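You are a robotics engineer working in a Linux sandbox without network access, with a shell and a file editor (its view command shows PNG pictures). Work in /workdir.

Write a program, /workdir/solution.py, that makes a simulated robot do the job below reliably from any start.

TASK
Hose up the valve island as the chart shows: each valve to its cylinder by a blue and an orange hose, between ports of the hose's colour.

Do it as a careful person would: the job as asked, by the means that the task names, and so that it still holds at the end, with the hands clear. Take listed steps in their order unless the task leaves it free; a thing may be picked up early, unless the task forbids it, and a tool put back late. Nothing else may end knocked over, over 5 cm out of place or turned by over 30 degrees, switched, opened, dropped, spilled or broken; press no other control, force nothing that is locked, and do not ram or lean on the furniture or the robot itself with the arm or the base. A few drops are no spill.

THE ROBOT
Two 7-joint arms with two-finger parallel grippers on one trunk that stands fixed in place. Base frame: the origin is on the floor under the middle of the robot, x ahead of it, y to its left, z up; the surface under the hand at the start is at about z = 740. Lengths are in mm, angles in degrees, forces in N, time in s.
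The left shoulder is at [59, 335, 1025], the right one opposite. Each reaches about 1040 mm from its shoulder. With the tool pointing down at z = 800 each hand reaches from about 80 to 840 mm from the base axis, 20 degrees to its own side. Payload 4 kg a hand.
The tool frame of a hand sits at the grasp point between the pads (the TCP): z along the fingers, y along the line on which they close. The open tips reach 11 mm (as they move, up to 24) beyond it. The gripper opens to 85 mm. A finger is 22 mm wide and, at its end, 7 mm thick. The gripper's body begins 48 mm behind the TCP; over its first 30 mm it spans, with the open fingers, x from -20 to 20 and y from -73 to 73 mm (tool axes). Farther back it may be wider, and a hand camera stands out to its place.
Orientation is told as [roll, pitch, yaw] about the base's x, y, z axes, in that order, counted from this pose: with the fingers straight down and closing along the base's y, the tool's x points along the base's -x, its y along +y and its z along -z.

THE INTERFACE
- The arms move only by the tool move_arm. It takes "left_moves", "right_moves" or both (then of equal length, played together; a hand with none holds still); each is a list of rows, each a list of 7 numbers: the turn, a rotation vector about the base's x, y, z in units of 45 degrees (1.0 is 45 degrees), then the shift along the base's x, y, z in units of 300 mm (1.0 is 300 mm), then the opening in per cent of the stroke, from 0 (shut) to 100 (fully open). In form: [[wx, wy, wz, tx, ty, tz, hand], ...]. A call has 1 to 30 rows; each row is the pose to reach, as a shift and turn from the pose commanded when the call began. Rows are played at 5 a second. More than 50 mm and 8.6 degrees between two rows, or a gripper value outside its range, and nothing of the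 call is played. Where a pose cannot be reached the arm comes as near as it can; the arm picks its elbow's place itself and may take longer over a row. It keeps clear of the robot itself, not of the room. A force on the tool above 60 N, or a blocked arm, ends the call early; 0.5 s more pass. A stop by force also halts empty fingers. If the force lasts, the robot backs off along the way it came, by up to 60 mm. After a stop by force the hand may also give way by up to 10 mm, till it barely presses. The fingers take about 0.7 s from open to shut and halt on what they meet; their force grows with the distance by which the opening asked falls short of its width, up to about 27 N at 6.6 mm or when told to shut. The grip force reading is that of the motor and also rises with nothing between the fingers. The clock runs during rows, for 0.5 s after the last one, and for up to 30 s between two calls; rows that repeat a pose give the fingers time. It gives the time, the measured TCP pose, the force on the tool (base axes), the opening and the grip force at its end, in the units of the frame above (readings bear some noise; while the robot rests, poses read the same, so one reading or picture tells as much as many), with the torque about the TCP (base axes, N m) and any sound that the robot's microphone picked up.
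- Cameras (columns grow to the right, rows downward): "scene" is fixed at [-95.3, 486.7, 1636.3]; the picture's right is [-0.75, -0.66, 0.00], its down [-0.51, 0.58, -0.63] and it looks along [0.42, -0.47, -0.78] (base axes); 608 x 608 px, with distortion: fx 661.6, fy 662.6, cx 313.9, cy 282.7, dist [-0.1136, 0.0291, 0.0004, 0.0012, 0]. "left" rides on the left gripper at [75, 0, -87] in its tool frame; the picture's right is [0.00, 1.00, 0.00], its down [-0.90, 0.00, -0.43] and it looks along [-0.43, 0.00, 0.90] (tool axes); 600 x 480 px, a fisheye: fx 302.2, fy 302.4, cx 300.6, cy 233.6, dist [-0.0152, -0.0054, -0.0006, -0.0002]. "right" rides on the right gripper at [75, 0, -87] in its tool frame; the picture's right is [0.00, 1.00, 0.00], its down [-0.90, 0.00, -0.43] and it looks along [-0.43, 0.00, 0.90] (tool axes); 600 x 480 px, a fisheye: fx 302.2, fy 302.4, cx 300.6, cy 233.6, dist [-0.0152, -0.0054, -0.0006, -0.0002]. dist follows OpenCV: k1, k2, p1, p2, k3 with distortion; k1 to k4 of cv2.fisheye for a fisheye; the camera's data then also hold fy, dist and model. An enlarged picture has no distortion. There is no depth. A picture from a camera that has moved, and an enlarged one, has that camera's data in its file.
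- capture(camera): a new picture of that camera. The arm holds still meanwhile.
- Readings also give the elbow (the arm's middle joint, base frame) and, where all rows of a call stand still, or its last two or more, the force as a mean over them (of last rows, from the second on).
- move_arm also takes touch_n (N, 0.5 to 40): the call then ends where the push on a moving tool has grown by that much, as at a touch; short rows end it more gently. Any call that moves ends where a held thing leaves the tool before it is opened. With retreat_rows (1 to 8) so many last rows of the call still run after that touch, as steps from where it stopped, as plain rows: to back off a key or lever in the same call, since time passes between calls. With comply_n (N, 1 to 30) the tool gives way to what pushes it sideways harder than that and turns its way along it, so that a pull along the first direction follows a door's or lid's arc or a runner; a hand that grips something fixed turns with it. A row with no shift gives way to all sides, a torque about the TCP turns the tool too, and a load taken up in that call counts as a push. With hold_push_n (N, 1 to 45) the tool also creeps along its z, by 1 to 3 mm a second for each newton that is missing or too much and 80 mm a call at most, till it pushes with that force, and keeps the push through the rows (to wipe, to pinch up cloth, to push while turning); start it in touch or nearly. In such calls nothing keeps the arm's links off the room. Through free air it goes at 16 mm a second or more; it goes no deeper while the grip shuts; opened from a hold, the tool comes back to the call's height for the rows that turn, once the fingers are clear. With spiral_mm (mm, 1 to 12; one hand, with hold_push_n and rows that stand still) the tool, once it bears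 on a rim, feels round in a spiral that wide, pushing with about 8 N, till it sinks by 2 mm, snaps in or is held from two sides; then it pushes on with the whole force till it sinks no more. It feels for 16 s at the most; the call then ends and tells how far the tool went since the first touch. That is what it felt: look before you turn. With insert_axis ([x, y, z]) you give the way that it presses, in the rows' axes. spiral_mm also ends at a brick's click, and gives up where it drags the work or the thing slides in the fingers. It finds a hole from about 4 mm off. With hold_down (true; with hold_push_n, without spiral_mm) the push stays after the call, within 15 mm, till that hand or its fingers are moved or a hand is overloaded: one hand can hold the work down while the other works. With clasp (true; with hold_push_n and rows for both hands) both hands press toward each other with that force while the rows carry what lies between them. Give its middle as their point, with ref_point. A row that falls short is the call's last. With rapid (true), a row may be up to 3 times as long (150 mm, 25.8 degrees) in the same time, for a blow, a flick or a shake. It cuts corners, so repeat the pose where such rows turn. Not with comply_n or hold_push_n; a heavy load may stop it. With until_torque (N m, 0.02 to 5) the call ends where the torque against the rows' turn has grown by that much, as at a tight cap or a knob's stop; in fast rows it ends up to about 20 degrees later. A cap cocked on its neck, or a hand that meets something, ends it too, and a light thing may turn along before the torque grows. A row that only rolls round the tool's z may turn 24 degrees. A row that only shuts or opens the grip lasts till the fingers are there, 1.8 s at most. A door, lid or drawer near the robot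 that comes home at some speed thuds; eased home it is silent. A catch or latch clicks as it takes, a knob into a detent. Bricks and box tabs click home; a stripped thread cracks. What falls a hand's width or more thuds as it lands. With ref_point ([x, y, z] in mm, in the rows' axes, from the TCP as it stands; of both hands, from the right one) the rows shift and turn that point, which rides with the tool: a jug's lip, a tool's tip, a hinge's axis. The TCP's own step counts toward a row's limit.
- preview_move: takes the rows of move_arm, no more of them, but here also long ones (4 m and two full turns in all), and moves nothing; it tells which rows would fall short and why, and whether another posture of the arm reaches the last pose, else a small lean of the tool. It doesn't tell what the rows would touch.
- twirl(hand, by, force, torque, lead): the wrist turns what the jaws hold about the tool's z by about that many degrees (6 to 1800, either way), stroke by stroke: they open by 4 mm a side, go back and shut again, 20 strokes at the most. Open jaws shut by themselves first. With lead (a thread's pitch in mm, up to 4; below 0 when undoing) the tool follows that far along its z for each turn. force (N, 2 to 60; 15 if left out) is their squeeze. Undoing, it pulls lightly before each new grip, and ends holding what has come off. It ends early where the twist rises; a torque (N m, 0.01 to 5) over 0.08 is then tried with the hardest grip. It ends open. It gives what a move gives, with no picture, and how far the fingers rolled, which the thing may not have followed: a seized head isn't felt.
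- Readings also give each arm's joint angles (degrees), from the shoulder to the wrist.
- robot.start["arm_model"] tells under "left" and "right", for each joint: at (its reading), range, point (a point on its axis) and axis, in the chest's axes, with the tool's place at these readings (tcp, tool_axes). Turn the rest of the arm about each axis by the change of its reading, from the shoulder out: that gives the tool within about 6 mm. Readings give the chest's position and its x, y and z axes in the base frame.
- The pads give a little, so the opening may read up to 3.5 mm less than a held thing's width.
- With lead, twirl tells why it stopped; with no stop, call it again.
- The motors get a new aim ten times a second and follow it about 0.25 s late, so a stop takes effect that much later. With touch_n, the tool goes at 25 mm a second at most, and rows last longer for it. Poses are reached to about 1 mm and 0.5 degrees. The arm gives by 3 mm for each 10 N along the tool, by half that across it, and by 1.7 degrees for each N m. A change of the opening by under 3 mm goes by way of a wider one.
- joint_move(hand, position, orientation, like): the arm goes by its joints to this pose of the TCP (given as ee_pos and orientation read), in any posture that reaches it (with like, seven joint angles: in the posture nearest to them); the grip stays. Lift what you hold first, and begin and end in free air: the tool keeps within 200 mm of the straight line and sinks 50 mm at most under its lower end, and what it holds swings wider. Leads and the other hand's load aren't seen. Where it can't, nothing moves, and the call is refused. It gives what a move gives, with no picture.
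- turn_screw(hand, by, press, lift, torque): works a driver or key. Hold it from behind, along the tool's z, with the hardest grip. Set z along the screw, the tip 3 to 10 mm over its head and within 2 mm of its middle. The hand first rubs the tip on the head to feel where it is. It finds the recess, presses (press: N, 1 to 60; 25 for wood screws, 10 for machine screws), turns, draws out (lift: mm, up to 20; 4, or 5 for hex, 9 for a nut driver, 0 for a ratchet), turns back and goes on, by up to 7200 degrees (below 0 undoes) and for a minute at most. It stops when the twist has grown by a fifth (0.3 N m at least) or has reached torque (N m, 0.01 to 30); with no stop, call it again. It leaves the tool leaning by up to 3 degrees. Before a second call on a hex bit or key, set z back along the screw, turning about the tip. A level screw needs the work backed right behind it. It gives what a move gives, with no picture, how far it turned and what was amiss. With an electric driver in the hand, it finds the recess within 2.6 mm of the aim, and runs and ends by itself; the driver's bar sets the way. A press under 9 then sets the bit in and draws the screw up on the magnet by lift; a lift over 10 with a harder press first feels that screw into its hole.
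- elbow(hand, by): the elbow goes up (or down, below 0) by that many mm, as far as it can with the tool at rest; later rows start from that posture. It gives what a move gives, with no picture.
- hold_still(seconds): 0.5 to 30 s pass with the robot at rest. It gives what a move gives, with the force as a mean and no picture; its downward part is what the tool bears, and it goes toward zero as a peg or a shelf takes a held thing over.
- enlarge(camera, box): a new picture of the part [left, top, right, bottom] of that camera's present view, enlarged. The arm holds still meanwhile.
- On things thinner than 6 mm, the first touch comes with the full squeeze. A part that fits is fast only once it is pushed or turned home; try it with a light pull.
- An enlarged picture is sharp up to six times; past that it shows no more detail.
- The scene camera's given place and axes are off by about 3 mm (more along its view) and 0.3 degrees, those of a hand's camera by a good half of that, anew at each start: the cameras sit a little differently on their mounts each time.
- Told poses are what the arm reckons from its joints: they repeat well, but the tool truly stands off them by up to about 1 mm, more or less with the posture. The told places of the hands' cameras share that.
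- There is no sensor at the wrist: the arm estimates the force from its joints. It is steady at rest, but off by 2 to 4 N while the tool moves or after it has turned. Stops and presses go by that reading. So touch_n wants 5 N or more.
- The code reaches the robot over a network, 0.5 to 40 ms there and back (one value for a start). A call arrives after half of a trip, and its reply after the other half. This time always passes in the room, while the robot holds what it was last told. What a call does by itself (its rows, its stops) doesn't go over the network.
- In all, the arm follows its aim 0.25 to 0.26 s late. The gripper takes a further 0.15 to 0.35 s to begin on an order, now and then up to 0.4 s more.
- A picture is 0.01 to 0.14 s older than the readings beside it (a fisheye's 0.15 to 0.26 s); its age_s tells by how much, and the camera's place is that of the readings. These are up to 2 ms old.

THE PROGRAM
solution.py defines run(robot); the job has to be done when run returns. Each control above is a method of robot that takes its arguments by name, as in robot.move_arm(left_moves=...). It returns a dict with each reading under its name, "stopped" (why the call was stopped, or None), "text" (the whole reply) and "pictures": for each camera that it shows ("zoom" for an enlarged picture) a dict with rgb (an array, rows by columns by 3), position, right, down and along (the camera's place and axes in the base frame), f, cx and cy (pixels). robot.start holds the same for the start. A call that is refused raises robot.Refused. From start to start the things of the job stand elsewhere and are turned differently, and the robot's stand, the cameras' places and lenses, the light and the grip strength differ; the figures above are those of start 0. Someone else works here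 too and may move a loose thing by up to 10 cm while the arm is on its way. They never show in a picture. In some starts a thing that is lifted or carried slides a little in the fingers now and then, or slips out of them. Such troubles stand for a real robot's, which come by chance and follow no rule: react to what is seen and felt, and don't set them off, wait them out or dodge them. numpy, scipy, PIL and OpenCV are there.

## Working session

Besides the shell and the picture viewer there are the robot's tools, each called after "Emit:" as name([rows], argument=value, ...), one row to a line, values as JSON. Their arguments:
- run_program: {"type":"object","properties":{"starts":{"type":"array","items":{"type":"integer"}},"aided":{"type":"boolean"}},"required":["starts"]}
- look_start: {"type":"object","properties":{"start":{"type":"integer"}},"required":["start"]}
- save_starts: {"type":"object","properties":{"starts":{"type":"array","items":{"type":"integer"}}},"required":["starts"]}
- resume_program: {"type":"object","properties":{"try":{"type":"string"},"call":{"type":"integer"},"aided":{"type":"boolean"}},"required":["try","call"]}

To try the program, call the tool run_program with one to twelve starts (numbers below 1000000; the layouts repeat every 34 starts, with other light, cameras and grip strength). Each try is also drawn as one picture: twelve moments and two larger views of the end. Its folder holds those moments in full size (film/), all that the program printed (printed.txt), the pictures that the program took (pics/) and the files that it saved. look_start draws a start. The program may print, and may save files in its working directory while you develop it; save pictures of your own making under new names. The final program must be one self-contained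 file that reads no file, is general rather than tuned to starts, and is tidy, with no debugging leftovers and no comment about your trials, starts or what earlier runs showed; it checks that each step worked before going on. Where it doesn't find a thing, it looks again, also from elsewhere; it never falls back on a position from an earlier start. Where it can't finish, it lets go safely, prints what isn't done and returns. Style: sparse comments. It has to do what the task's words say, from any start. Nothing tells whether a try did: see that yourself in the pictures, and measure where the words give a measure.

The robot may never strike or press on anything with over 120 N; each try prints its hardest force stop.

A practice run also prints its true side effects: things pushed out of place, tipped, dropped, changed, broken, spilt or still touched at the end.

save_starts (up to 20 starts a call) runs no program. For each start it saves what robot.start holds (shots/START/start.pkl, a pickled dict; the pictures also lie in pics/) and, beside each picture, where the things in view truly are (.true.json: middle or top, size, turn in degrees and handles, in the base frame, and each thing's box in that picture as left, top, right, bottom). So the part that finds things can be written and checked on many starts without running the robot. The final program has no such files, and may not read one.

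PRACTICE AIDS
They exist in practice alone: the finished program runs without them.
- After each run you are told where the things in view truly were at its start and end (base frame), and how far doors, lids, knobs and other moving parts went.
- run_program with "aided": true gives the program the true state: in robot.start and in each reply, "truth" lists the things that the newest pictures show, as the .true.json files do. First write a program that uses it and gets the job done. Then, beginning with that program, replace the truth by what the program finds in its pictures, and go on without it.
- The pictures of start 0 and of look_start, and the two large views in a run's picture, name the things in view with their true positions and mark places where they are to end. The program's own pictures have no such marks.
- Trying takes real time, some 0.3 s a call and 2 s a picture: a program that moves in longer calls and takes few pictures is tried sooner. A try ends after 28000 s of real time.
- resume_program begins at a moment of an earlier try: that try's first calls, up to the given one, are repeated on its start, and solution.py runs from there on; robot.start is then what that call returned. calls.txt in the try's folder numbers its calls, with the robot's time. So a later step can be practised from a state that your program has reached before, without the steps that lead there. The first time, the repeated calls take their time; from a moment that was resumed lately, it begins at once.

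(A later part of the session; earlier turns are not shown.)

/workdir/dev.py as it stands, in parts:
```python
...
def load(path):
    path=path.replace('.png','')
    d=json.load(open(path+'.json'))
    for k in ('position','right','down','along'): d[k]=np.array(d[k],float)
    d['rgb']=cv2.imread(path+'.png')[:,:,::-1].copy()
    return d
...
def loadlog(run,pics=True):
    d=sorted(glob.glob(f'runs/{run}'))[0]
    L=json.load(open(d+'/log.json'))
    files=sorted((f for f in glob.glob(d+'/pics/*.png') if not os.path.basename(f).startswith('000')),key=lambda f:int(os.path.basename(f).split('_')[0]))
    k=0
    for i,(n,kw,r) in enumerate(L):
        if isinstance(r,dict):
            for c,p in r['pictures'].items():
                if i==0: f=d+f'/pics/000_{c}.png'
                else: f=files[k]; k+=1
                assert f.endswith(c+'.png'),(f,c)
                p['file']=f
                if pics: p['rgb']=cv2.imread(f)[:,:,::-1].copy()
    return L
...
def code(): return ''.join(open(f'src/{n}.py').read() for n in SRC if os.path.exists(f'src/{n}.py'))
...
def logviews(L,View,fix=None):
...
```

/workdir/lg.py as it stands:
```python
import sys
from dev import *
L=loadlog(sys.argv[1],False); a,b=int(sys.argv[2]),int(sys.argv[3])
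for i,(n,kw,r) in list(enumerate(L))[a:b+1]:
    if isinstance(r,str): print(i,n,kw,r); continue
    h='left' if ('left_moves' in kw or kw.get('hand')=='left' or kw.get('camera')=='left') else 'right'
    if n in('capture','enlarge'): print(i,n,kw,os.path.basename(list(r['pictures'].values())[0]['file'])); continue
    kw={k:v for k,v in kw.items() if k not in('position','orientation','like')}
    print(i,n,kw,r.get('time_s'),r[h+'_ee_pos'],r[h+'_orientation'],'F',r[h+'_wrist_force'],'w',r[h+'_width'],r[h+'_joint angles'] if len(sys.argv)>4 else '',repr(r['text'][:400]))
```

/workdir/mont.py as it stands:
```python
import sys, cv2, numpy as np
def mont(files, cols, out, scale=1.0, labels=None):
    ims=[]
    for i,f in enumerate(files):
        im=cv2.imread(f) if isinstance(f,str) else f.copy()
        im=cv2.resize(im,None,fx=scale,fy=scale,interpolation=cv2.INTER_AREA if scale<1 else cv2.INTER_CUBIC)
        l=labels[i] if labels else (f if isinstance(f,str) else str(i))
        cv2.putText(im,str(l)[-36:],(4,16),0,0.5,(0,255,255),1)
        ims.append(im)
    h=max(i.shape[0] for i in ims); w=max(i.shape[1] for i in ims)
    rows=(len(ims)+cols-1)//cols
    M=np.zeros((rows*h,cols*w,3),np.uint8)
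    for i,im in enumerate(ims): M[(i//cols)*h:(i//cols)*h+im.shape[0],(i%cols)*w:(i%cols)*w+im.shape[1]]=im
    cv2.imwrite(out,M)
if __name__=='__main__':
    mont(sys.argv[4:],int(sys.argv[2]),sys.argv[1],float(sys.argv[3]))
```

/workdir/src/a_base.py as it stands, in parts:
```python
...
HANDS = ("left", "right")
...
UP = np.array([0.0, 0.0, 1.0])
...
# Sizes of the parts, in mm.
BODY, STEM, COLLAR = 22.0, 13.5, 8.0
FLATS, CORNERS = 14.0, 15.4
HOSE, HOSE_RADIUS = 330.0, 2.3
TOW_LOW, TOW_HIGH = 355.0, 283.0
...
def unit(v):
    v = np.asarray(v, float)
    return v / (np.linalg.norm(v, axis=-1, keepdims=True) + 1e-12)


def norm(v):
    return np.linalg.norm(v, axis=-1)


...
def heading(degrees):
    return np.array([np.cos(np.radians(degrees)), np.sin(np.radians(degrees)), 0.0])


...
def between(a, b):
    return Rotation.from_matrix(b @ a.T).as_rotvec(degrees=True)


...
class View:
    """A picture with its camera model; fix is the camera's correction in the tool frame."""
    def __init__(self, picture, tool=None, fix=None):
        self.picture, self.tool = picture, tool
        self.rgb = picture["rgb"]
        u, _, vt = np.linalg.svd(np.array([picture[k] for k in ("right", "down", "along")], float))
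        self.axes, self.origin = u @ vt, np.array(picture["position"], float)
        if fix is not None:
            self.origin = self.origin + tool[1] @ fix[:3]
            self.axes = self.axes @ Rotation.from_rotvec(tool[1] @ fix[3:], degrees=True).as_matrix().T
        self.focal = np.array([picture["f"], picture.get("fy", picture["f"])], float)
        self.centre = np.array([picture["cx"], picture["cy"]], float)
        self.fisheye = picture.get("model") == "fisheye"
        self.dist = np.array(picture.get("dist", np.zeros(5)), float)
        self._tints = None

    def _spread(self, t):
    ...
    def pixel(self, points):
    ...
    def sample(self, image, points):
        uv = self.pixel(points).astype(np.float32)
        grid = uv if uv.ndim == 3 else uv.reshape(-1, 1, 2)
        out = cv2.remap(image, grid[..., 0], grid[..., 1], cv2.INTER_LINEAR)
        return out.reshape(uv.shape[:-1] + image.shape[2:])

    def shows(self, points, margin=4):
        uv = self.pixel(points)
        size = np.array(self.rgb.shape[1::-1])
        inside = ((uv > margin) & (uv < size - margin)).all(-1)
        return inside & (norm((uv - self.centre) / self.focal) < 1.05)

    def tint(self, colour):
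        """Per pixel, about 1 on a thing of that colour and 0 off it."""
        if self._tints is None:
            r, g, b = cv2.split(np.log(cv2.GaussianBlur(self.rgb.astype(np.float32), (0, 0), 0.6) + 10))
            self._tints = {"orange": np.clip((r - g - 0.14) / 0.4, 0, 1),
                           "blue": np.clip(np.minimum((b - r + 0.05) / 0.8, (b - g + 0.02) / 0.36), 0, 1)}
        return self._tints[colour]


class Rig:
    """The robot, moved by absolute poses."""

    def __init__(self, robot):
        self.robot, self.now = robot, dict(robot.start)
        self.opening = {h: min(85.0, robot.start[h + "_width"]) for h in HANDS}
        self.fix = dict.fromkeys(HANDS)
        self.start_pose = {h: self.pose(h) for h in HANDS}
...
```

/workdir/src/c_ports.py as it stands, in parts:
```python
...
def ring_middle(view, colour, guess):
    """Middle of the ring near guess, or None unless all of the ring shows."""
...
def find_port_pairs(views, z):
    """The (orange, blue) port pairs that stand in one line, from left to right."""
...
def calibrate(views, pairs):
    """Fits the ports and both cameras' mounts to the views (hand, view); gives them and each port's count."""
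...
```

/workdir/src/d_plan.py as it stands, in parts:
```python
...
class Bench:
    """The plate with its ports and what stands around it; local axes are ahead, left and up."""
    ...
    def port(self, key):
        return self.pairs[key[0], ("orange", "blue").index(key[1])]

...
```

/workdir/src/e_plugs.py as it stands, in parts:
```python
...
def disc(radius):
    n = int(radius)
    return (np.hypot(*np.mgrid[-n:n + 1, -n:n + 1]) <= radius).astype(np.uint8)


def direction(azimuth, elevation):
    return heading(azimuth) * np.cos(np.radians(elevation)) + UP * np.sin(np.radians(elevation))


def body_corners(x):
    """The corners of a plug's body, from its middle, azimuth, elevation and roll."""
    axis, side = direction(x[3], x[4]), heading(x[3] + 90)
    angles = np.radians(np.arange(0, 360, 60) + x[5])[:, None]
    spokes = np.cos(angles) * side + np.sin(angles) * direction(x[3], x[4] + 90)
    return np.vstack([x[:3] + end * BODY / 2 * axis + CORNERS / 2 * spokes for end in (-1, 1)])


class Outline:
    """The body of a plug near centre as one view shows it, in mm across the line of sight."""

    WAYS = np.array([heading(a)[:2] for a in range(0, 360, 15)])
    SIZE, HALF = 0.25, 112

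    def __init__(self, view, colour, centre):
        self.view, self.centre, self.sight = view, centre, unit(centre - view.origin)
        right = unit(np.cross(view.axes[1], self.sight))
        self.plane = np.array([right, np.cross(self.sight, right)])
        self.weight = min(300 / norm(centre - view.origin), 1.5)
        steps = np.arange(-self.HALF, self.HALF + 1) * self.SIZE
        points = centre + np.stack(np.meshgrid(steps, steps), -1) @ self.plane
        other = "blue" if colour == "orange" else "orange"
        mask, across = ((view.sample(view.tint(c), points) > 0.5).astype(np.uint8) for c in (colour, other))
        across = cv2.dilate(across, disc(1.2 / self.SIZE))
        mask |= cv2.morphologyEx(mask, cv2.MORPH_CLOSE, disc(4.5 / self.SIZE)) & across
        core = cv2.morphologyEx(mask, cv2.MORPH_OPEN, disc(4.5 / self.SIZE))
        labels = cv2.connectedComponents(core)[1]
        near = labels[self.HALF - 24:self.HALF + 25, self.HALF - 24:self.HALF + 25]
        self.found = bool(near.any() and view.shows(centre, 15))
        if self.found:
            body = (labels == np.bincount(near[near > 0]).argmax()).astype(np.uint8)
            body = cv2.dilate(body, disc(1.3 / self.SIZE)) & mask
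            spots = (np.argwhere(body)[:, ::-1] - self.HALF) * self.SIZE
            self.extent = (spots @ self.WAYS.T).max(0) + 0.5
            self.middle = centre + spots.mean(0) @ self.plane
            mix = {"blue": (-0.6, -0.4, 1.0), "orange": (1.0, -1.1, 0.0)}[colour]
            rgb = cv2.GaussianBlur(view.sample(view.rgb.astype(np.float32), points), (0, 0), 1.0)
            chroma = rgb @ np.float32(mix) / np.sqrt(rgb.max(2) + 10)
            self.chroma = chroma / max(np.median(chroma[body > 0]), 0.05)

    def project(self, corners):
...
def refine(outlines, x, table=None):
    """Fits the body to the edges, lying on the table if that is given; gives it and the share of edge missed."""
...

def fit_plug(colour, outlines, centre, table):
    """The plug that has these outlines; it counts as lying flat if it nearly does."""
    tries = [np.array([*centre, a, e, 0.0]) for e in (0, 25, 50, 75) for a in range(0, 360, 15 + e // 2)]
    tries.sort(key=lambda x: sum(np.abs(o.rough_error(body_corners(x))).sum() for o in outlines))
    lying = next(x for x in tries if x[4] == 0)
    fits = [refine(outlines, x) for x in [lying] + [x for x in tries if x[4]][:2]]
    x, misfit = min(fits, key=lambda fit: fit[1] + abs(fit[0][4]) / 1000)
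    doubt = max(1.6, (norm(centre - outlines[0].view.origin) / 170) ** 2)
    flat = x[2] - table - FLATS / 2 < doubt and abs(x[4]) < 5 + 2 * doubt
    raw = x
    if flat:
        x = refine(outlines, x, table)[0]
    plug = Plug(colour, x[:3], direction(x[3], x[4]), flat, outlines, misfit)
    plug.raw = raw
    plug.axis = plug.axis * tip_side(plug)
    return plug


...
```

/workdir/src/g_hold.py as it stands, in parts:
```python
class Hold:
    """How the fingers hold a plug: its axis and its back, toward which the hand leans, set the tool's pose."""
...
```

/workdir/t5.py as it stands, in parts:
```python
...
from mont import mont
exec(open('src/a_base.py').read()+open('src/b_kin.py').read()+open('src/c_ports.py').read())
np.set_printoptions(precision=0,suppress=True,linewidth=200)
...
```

View /workdir/tmp/a.png

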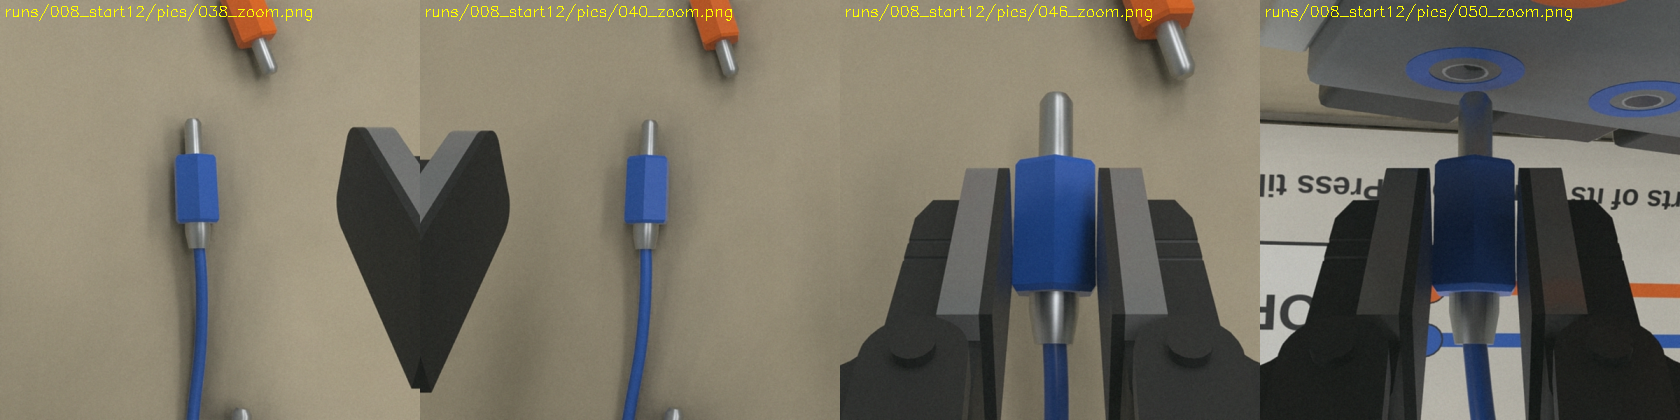

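View /workdir/runs/008_start12/film.png

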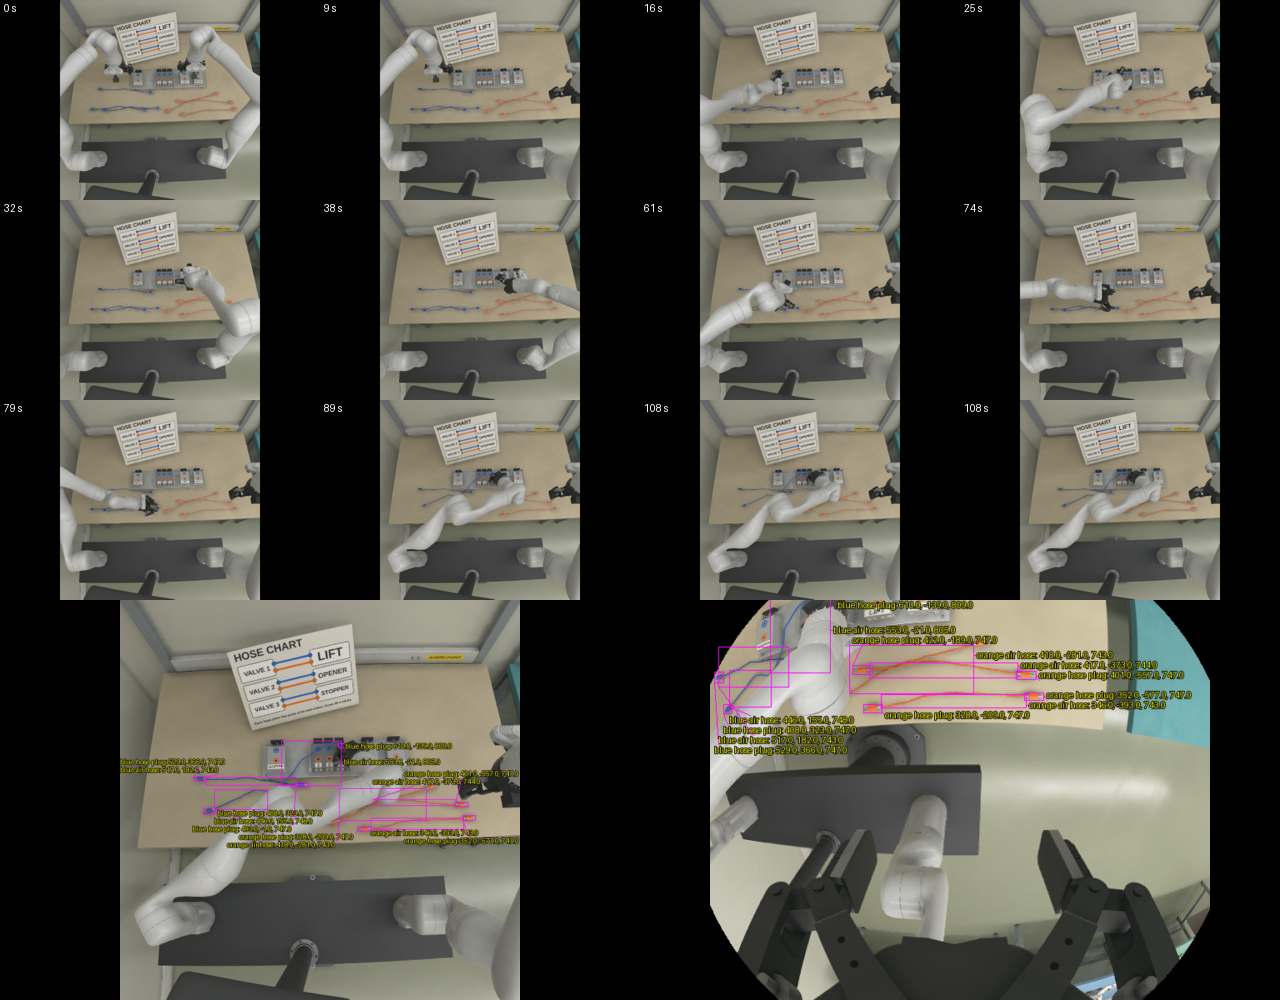

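```bash
cd /workdir && cat > t11.py <<'E'
from dev import *; import time
exec(code()); np.set_printoptions(precision=2,suppress=True,linewidth=200)
def calib(run):
    f=f'tmp/cal_{run}.pkl'
    L=loadlog(run)
    if not os.path.exists(f):
        V=logviews(L,View); cal=[(h,v) for i,h,v in V if v.fisheye][:8]
        pairs=find_port_pairs([View(L[0][2]['pictures'][h]) for h in HANDS],788)
        pickle.dump(calibrate(cal,pairs)[:2],open(f,'wb'))
    P,fix=pickle.load(open(f,'rb'))
    return L,Bench(P),{i:v for i,h,v in logviews(L,View,fix)}
if __name__=='__main__':
  L,b,V=calib('008_start12')
  c=np.array([378,-45.2,747.])
  for CORNERS in (15.4,16.2):
    O=[Outline(V[i],'blue',c) for i in (30,32)]
    for roll in (0,30): print(CORNERS,roll,refine(O,[*c,-89,0,roll]))
    for o in O: print('  single',refine([o],[*c,-89,0,30]))
  ims=[]
  for i in (37,40):
    v=V[i]; p,r=v.tool; H=Hold(); cen=p+r@H.centre; ax=r@H.axis; bk=r@H.back
    print('cam in hold frame',(v.origin-cen)@ax,(v.origin-cen)@bk,(v.origin-cen)@r[:,1])
    s,y=np.meshgrid(np.arange(32,-28,-.07),np.arange(-14,14,.07),indexing='ij')
    im=np.ascontiguousarray(v.sample(v.rgb,cen+s[...,None]*ax+y[...,None]*r[:,1]-3*bk)[...,::-1])
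    for k in range(-25,31,5): cv2.putText(im,str(k),(0,int((32-k)/.07)),0,.5,(0,255,255)); cv2.line(im,(0,int((32-k)/.07)),(60,int((32-k)/.07)),(0,255,255))
    ims.append(im)
  for i in (30,32):
    v=V[i]; ax=heading(-89)
    im=np.ascontiguousarray(v.sample(v.rgb,c+s[...,None]*ax+y[...,None]*np.cross(ax,UP))[...,::-1])
    for k in range(-25,31,5): cv2.putText(im,str(k),(0,int((32-k)/.07)),0,.5,(0,255,255)); cv2.line(im,(0,int((32-k)/.07)),(60,int((32-k)/.07)),(0,255,255))
    ims.append(im)
  from mont import mont; mont(ims,4,'tmp/a.png',1)
E
python3 t11.py
```

```text
calibration 0.05694323564637491 [0.42 0.22 0.23] [4 6 8 8 8 8 8 8 6 7 4 4]
15.4 0 (array([377.03, -44.26, 749.64, -88.69,   0.33, -18.01]), np.float64(0.19101403203233225))
15.4 30 (array([376.7 , -44.15, 750.18, -88.86,  -0.04,  29.82]), np.float64(0.09903851076638692))
  single (array([376.31, -44.79, 747.47, -88.5 ,   3.11,  29.16]), np.float64(0.013474248331042937))
  single (array([377.25, -44.89, 746.73, -89.27,   3.04,  30.35]), np.float64(0.0115117547747281))
16.2 0 (array([377.07, -44.85, 746.62, -88.78,   3.03, -23.09]), np.float64(0.2398903784249744))
16.2 30 (array([376.4 , -44.83, 746.82, -88.96,   3.24,  23.74]), np.float64(0.17667833235357944))
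  single (array([376.16, -44.99, 745.34, -88.67,   2.21,  25.99]), np.float64(0.02353239395973572))
  single (array([377.23, -44.96, 745.8 , -89.18,   2.85,  34.  ]), np.float64(0.019932231721373816))
cam in hold frame -24.93009613523714 134.14290822388665 0.7061186167445986
cam in hold frame -24.13234042362306 134.2294427318925 1.1030859388501724
```

View /workdir/tmp/a.png

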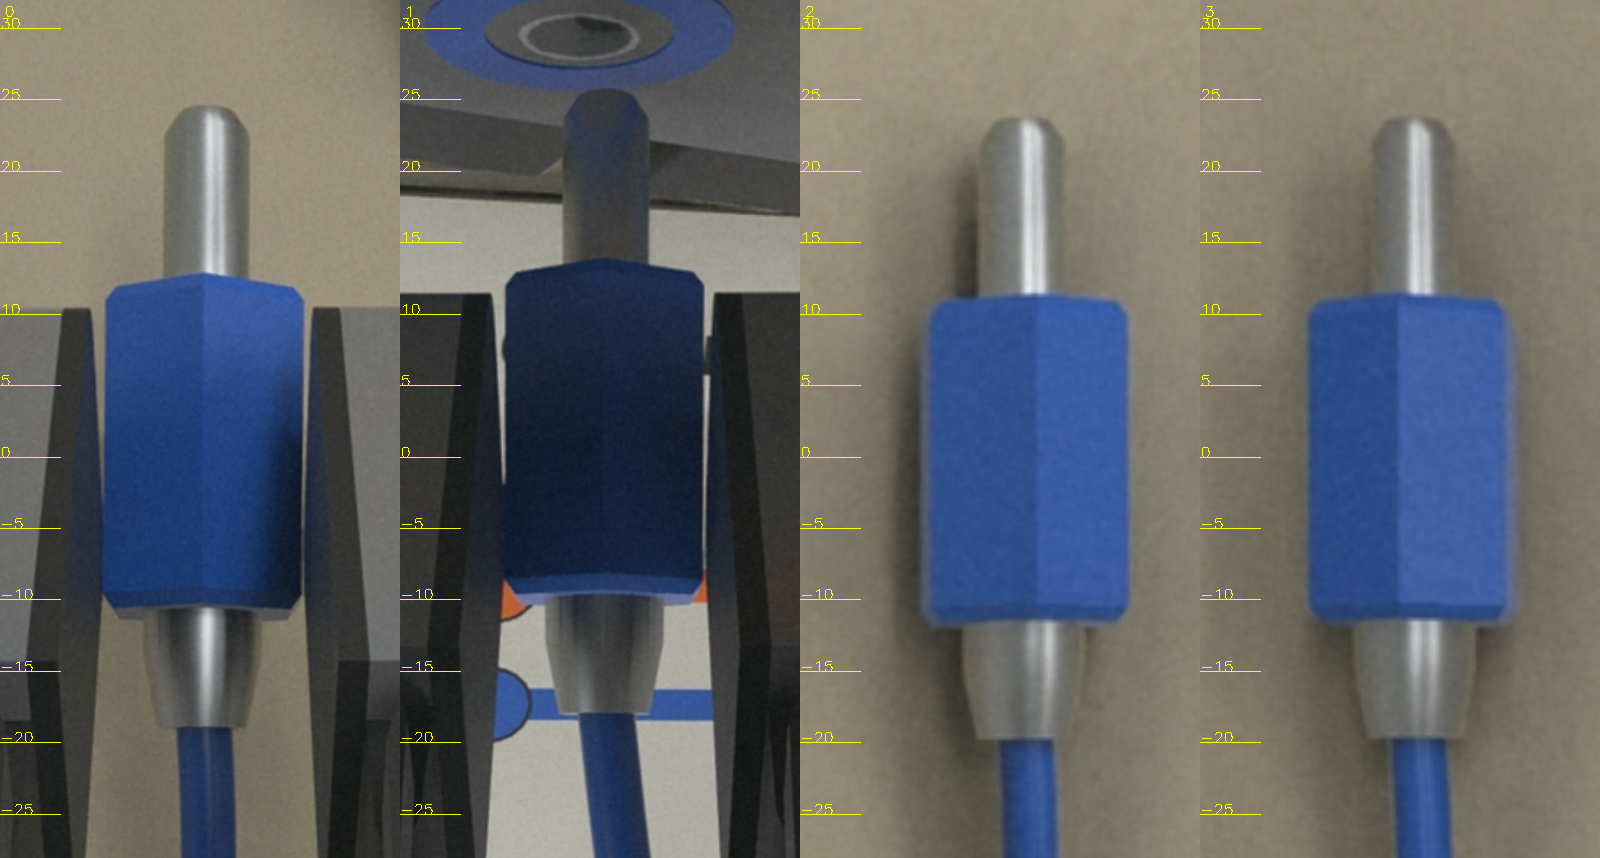

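```bash
cd /workdir && python3 - <<'E'
s=open('src/a_base.py').read()
s=s.replace("BODY, STEM, COLLAR = 22.0, 13.5, 8.0\nFLATS, CORNERS = 14.0, 15.4","BODY, STEM, COLLAR, BEVEL = 22.0, 13.0, 8.5, 0.8\nFLATS, CORNERS = 14.0, 16.1").replace("330.0, 2.3","330.0, 2.1")
open('src/a_base.py','w').write(s)
s=open('src/e_plugs.py').read()
a=s.index('def body_corners'); b=s.index('def fit_plug')
new='''def body_corners(x):
    """The corners of a plug's body, from its middle, azimuth, elevation and roll."""
    axis, side = direction(x[3], x[4]), heading(x[3] + 90)
    angles = np.radians(np.arange(30, 360, 60) + x[5])[:, None]
    spokes = np.cos(angles) * side + np.sin(angles) * direction(x[3], x[4] + 90)
    return np.vstack([x[:3] + end * (BODY / 2 - BEVEL + cut) * axis + (CORNERS / 2 - 1.15 * cut) * spokes
                      for end in (-1, 1) for cut in (0.0, BEVEL)])


class Outline:
    """The body of a plug near centre as one view shows it, in mm across the line of sight."""

    WAYS = np.array([heading(a)[:2] for a in range(0, 360, 15)])
    SIZE, HALF = 0.25, 112

    def __init__(self, view, colour, centre):
        self.view, self.colour, self.centre = view, colour, centre
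        self.sight, self.range = unit(centre - view.origin), norm(centre - view.origin)
        right = unit(np.cross(view.axes[1], self.sight))
        self.plane = np.array([right, np.cross(self.sight, right)])
        self.blur = np.clip(self.range / 330, 0.45, 1.4)
        steps = np.arange(-self.HALF, self.HALF + 1) * self.SIZE
        points = centre + np.stack(np.meshgrid(steps, steps), -1) @ self.plane
        other = "blue" if colour == "orange" else "orange"
        mask, across = ((view.sample(view.tint(c), points) > 0.5).astype(np.uint8) for c in (colour, other))
        across = cv2.dilate(across, disc(1.2 / self.SIZE))
        mask |= cv2.morphologyEx(mask, cv2.MORPH_CLOSE, disc(4.5 / self.SIZE)) & across
        core = cv2.morphologyEx(mask, cv2.MORPH_OPEN, disc(4.5 / self.SIZE))
        labels = cv2.connectedComponents(core)[1]
        near = labels[self.HALF - 24:self.HALF + 25, self.HALF - 24:self.HALF + 25]
        self.found = bool(near.any() and view.shows(centre, 15))
        if self.found:
            body = (labels == np.bincount(near[near > 0]).argmax()).astype(np.uint8)
            body = cv2.dilate(body, disc(1.3 / self.SIZE)) & mask
            spots = (np.argwhere(body)[:, ::-1] - self.HALF) * self.SIZE
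            self.extent = (spots @ self.WAYS.T).max(0) + 0.3
            self.middle = centre + spots.mean(0) @ self.plane
            self.full = max(np.median(view.sample(view.chroma(colour), points[body > 0][::7])), 0.1)

    def project(self, corners):
        rays = corners - self.view.origin
        return (rays * (self.range / (rays @ self.sight))[:, None]) @ self.plane.T

    def rough_error(self, corners):
        return (self.project(corners) @ self.WAYS.T).max(0) - self.extent

    def edges(self, corners, reach):
        """Looks across the model's outline for the body's edge; gives the samples' errors as a function."""
        spots = self.project(corners)
        hull = cv2.convexHull(spots.astype(np.float32), returnPoints=False).ravel()
        mixes, normals, pick = [], [], np.eye(len(spots))
        for i, j in zip(hull, np.roll(hull, -1)):
            n = int(norm(spots[j] - spots[i]) / (0.9 * self.blur))
            mixes += [pick[i] + (pick[j] - pick[i]) * k / n for k in range(1, n)]
            normals += [unit(spots[j] - spots[i])[::-1] * [1, -1]] * (n - 1)
        mixes, normals = np.array(mixes), np.array(normals)
        offsets = np.arange(-reach - 1.2 * self.blur, reach + 1.2 * self.blur, self.blur / 6)
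        at = self.centre + ((mixes @ spots)[:, None] + normals[:, None] * offsets[:, None]) @ self.plane
        fall = -np.gradient(self.view.sample(self.view.chroma(self.colour), at), axis=1) / self.full
        liking = (np.abs(offsets) <= reach) * (1 - 0.3 * np.abs(offsets) / reach)
        peak = offsets[(ndimage.gaussian_filter1d(fall, 1.5) * liking).argmax(1)]
        fall = np.maximum(fall, 0) ** 2 * (np.abs(offsets - peak[:, None]) < self.blur)
        edge = ((mixes @ spots) * normals).sum(1) + fall @ offsets / (fall.sum(1) + 1e-9)
        trust = np.clip(np.sqrt(fall).sum(1) / 0.35 - 0.4, 0, 1)
        return lambda moved: ((mixes @ self.project(moved)) * normals).sum(1) - edge, trust


def refine(outlines, shape, x):
    """Fits the numbers x, from which shape makes a body's corners, to the edges; also gives the share of edge missed."""
    x, blur = np.array(x, float), np.mean([o.blur for o in outlines])
    for reach in (3.0, 3.0, 2.0, 1.5 * blur, blur, blur, blur):
        functions, trust = zip(*(o.edges(shape(x), reach) for o in outlines))
        errors = [np.concatenate([f(shape(x + d)) for f in functions]) for d in 0.01 * np.eye(len(x) + 1, len(x), -1)]
        slope = (np.array(errors[1:]) - errors[0]).T / 0.01
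        weight = np.concatenate(trust) / (1 + (errors[0] / (0.25 * reach)) ** 2) ** 2
        x -= np.linalg.solve(slope.T @ (slope * weight[:, None]) + 0.002 * np.eye(len(x)), slope.T @ (weight * errors[0]))
    return x, 1 - np.mean(np.concatenate(trust) / (1 + (errors[0] / (0.5 * blur)) ** 2))


'''
s=s[:a]+new+s[b:]
s=s.replace("fits = [refine(outlines, x) for","fits = [refine(outlines, body_corners, x) for")
s=s.replace('''    doubt = max(1.6, (norm(centre - outlines[0].view.origin) / 170) ** 2)
    flat = x[2] - table - FLATS / 2 < doubt and abs(x[4]) < 5 + 2 * doubt
    raw = x
    if flat:
        x = refine(outlines, x, table)[0]
''','''    flat = x[2] - table - FLATS / 2 < 6 and abs(x[4]) < 12
    raw = x
    if flat:
        y = refine(outlines, lambda y: body_corners(np.array([*y[:2], table + FLATS / 2, y[2], 0, 0])), x[[0, 1, 3]])[0]
        x = np.array([*y[:2], table + FLATS / 2, y[2], 0])
''')
open('src/e_plugs.py','w').write(s)
s=open('src/a_base.py').read()
s=s.replace('''        return self._tints[colour]
''','''        return self._tints[colour]

    def chroma(self, colour):
        """Like tint, but it falls off evenly across a blurred edge."""
        if colour not in self._chromas:
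            rgb = cv2.GaussianBlur(self.rgb.astype(np.float32), (0, 0), 0.8)
            mix = np.float32({"blue": (-0.6, -0.4, 1.0), "orange": (1.0, -1.1, 0.0)}[colour])
            self._chromas[colour] = rgb @ mix / np.sqrt(rgb.max(2) + 10)
        return self._chromas[colour]
''').replace("        self._tints = None\n","        self._tints, self._chromas = None, {}\n")
open('src/a_base.py','w').write(s)
E
cat > t12.py <<'E'
from t11 import *
import t11
L,b,V=calib('008_start12')
for i,v in V.items(): print(i,v.tool[1].T@(v.picture['position']-v.tool[0]),between(np.eye(3),(np.array([v.picture[k] for k in('right','down','along')])@v.tool[1]).T)) if i in (3,5,7,9,20,22,24,26,30,32,37,40) else 0
c=np.array([378,-45.2,747.])
for i in (30,32): print(refine([Outline(V[i],'blue',c)],body_corners,[*c+[0,0,3],-89,0,0]))
ims=[]
for i in (37,40):
    v=V[i]; p,r=v.tool; H=Hold(); cen=p+r@H.centre; F=np.array([r@H.axis,np.cross(r@H.back,r@H.axis),r@H.back])
    o=Outline(v,'blue',cen); shape=lambda x:cen+body_corners(x)@F
    for x0 in ([0,0,0,0,0,0],[1,0,-5,0,-10,0],[0,0,3,0,10,15]):
        x,m=refine([o],shape,x0); print(i,x,m,'tip',cen+(x[:3]+24*direction(x[3],x[4]))@F)
    if i==37: print('true',(c+[-.2,.6,34.2]-cen)@F.T)
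    else: print('port',b.port((3,'blue')))
    im=cv2.resize(v.rgb[150:450,190:410,::-1],None,fx=3,fy=3,interpolation=cv2.INTER_CUBIC)
    h=cv2.convexHull(((v.pixel(shape(x))-[190,150]+1/3)*3*16).astype(np.int32)); cv2.polylines(im,[h],True,(0,255,0),1,cv2.LINE_AA,4); ims.append(im)
from mont import mont; mont(ims,4,'tmp/a.png',1)
E
python3 t12.py
```

```text
3 [ 75.07  -0.29 -87.31] [-20.14 -19.94  88.43]
5 [ 74.35   0.1  -87.79] [-19.99 -19.89  88.32]
7 [ 75.39  -0.32 -87.38] [-20.08 -20.06  88.33]
9 [ 74.71   0.23 -87.24] [-19.94 -19.87  88.38]
30 [ 74.75   0.09 -87.75] [-20.01 -19.83  88.35]
32 [ 75.02  -0.26 -87.61] [-19.96 -19.89  88.37]
37 [ 74.78  -0.03 -87.5 ] [-20.04 -19.95  88.33]
40 [ 75.4    0.37 -87.  ] [-19.88 -19.98  88.38]
(array([376.18, -45.  , 745.67, -88.61,   1.8 ,  -3.97]), np.float64(0.03471424827844938))
(array([377.14, -44.85, 746.9 , -89.18,   2.15,   4.89]), np.float64(0.07475826778834704))
37 [ 1.54 -0.32 -8.34 -0.88  1.63 -2.62] 0.1294363667167483 tip [377.31 -69.36 777.17]
37 [ 1.55 -0.32 -8.35 -0.88  1.67 -2.63] 0.12942495581098057 tip [377.31 -69.36 777.17]
37 [ 1.51 -0.32 -8.26 -0.88  1.51 -2.55] 0.13000086800807553 tip [377.31 -69.33 777.19]
true [ 0.8   0.24 -3.49]
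40 [ 2.58 -0.36 -8.85 -0.51 -0.8  -2.18] 0.09782087340939061 tip [ 617.43 -131.86  789.89]
40 [ 2.58 -0.36 -8.84 -0.51 -0.76 -2.25] 0.09758396648839607 tip [ 617.41 -131.87  789.89]
40 [ 2.57 -0.35 -8.82 -0.51 -0.86 -2.13] 0.10039191889212973 tip [ 617.43 -131.86  789.9 ]
port [ 609.59 -137.23  788.73]
```

View /workdir/tmp/a.png

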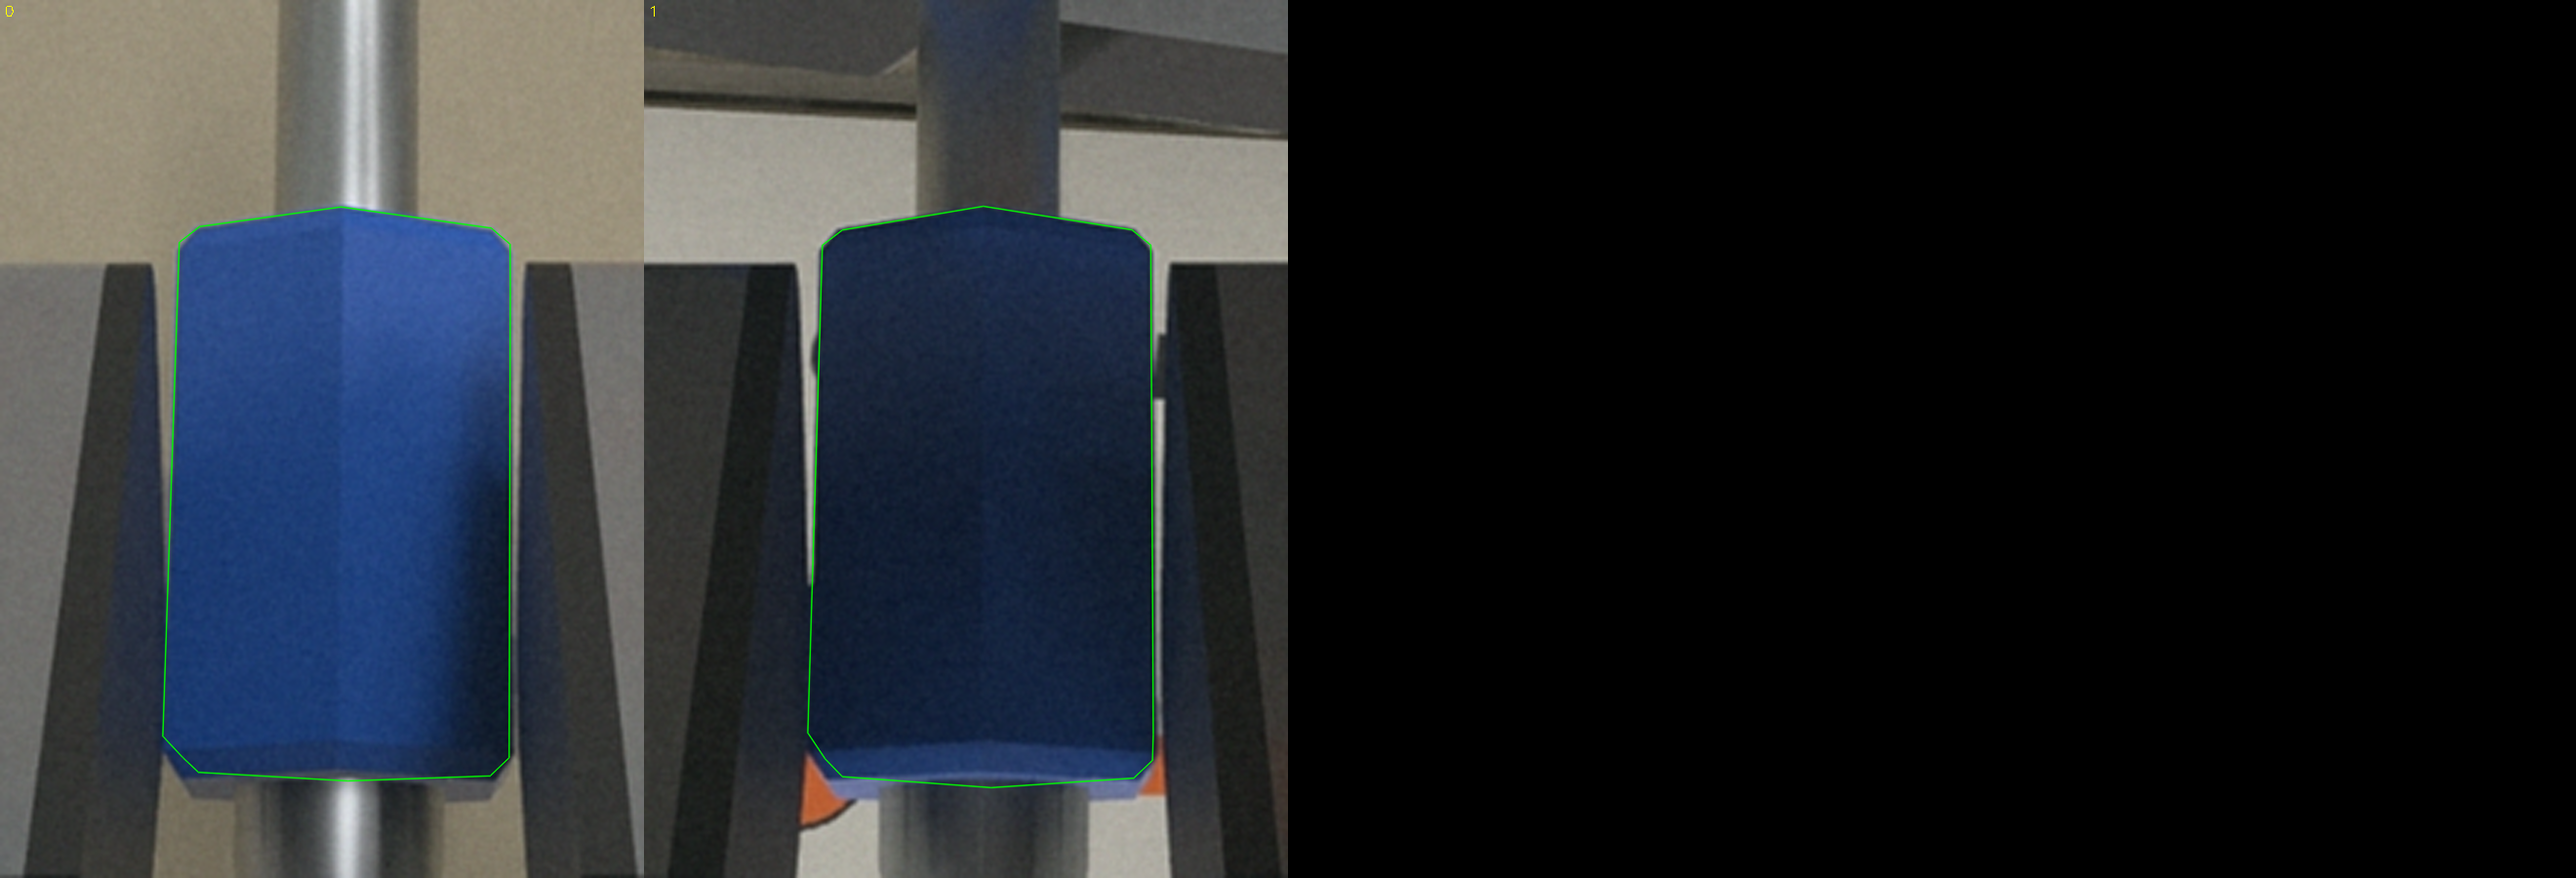

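```bash
cd /workdir && python3 - <<'E'
s=open('src/a_base.py').read()
s=s.replace("22.0, 13.0, 8.5, 0.8","22.0, 13.0, 8.0, 0.8")
open('src/a_base.py','w').write(s)
s=open('src/e_plugs.py').read()
s=s.replace('''def body_corners(x):
    """The corners of a plug's body, from its middle, azimuth, elevation and roll."""''','''def body_corners(x, across=CORNERS):
    """The corners of a plug's body, from its middle, azimuth, elevation and roll; the rear ones come first."""''').replace("(CORNERS / 2 - 1.15 * cut)","(across / 2 - 1.15 * cut)")
s=s.replace('''class Outline:''','''def held_marks(x):
    """The body's corners, its width being x[6], and then the ends of the collar's two edges as seen from the back."""
    axes = np.array([direction(x[3], x[4]), heading(x[3] + 90), direction(x[3], x[4] + 90)])
    base, end = -BODY / 2, -BODY / 2 - COLLAR
    marks = np.array([(base, 1.5, 4.0), (base, -1.5, 4.0), (end, -1.2, 2.0), (end, 1.2, 2.0)])
    return np.vstack([body_corners(x, x[6]), x[:3] + marks @ axes])


class Outline:''')
s=s.replace('''        hull = cv2.convexHull(spots.astype(np.float32), returnPoints=False).ravel()
        mixes, normals, pick = [], [], np.eye(len(spots))
        for i, j in zip(hull, np.roll(hull, -1)):
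''','''        hull = cv2.convexHull(spots[:24].astype(np.float32), returnPoints=False).ravel()
        sides = list(zip(hull, np.roll(hull, -1)))
        if len(spots) > 24:
            sides = [side for side in sides if max(side) >= 12] + 3 * [(25, 24), (27, 26)]
        mixes, normals, pick = [], [], np.eye(len(spots))
        for i, j in sides:
''')
open('src/e_plugs.py','w').write(s)
s=open('t12.py').read()
s=s.replace("shape=lambda x:cen+body_corners(x)@F","shape=lambda x:cen+held_marks(x)@F").replace("refine([o],shape,x0)","refine([o],shape,x0+[16.1])").replace("v.pixel(shape(x))","v.pixel(shape(x)[:24])").replace("c+[-.2,.6,34.2]","c+[-.2,.6-.3,34.2]")
s='\n'.join(l for l in s.split('\n') if not l.startswith('for i,v in V'))
open('t12.py','w').write(s)
E
python3 t12.py
```

```text
(array([376.18, -45.  , 745.67, -88.61,   1.8 ,  -3.97]), np.float64(0.03471424827844938))
(array([377.14, -44.85, 746.9 , -89.18,   2.15,   4.89]), np.float64(0.07475826778834704))
37 [-0.16 -0.27 -2.41 -0.86 -3.89 -1.44 15.44] 0.09882114868940872 tip [377.34 -67.59 780.78]
37 [-0.16 -0.27 -2.41 -0.86 -3.89 -1.44 15.44] 0.09880176246765104 tip [377.34 -67.59 780.77]
37 [-0.19 -0.14 -2.44 -0.86 -4.25  0.75 15.43] 0.10535758320970456 tip [377.47 -67.56 780.6 ]
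true [ 1.1   0.24 -3.5 ]
40 [ 1.15 -0.4  -3.06 -0.39  1.8  -2.15 15.42] 0.07665262579982701 tip [ 611.21 -134.79  791.32]
40 [ 1.15 -0.4  -3.06 -0.39  1.79 -2.11 15.42] 0.07661561249494842 tip [ 611.21 -134.79  791.32]
40 [ 1.15 -0.1  -2.8  -0.37  2.22  2.84 15.39] 0.08516579038679228 tip [ 610.94 -135.25  791.32]
port [ 609.59 -137.23  788.73]
```

```bash
cd /workdir && cat > t13.py <<'E'
from t11 import *
for run in ('007_start11','007_start20','007_start12','008_start12'):
  L=loadlog(run); V=logviews(L,View); cal=[(h,v) for i,h,v in V if v.fisheye][:8]
  pairs=find_port_pairs([View(L[0][2]['pictures'][h]) for h in HANDS],788)
  P,fix,c=calibrate(cal,pairs); ports=P.reshape(-1,3)
  M={h:(np.mean([v.tool[1].T@(v.origin-v.tool[0]) for i,hh,v in V if hh==h],0),np.mean([v.axes@v.tool[1] for i,hh,v in V if hh==h],0)) for h in HANDS}
  seen=[]
  for h,v in cal:
    f=View(v.picture,v.tool,fix[h]); m=[ring_middle(f,('orange','blue')[i%2],p) for i,p in enumerate(ports)]; ix=[i for i,x in enumerate(m) if x is not None]
    seen.append((ix,f.pixel(np.array([m[i] for i in ix]))))
  out=[]
  for a in (-0.5,0,0.5,1):
    pics=[]
    for h,v in cal:
        p=dict(v.picture); p['position']=(1-a)*v.origin+a*(v.tool[0]+v.tool[1]@M[h][0]); A=(1-a)*v.axes+a*M[h][1]@v.tool[1].T
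        p['right'],p['down'],p['along']=A; pics.append(p)
    def res(x):
        pl=np.column_stack([x[:24].reshape(12,2),np.full(12,x[24])]); fx=x[25:].reshape(2,6)
        return np.concatenate([(View(p,v.tool,fx[HANDS.index(h)]).pixel(pl[ix])-px).ravel() for p,(h,v),(ix,px) in zip(pics,cal,seen)]+[0.25*(fx/[1.5,1.5,1.5,.2,.2,.2]).ravel()])
    f=least_squares(res,np.concatenate([ports[:,:2].ravel(),[788.5],np.zeros(12)])); out.append(np.std(f.fun[:-12]))
  print(run,np.array(out), 'told camera in tool std',np.std([v.tool[1].T@(v.origin-v.tool[0])-M[h][0] for i,h,v in V],0))
E
python3 t13.py | grep -v ^calib; cat runs/008_start12/pics/050_zoom.json; python3 lg.py 008_start12 3 8
```

```text
007_start11 [0.41 0.34 0.32 0.36] told camera in tool std [0.78 0.63 0.37]
007_start20 [0.42 0.36 0.37 0.44] told camera in tool std [0.65 1.04 0.47]
007_start12 [0.52 0.4  0.29 0.22] told camera in tool std [0.57 0.83 0.47]
008_start12 [0.49 0.37 0.26 0.18] told camera in tool std [0.5  0.58 0.3 ]
{"position": [488.2, -192.6, 839.3], "right": [-0.4225, 0.9064, 0.0018], "down": [0.3031, 0.1394, 0.9427], "along": [0.8542, 0.399, -0.3336], "f": 1155.8, "cx": 315.3, "cy": 138.4, "age_s": 0.198}3 capture {'camera': 'left'} 004_left.png
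4 move_arm {'left_moves': 10} 16.0 [516.0, 34.5, 893.0] [-34.7, 22.8, 78.6] F [-1.6, 0.2, 4.2] w 85.1  "left joints allow a turn about the tool's z of: [190.0, -330.0]"
5 capture {'camera': 'left'} 007_left.png
6 move_arm {'left_moves': 18} 20.2 [482.9, -70.2, 926.4] [38.8, 2.8, -143.8] F [1.0, 0.2, 0.6] w 85.1  "left joints allow a turn about the tool's z of: [330.0, -170.0]"
7 capture {'camera': 'left'} 009_left.png
8 move_arm {'left_moves': 23} 25.4 [519.9, -53.5, 944.6] [-27.9, -15.7, 60.2] F [-2.3, -0.2, 3.2] w 85.1  "left joints allow a turn about the tool's z of: [150.0, -300.0]"
```

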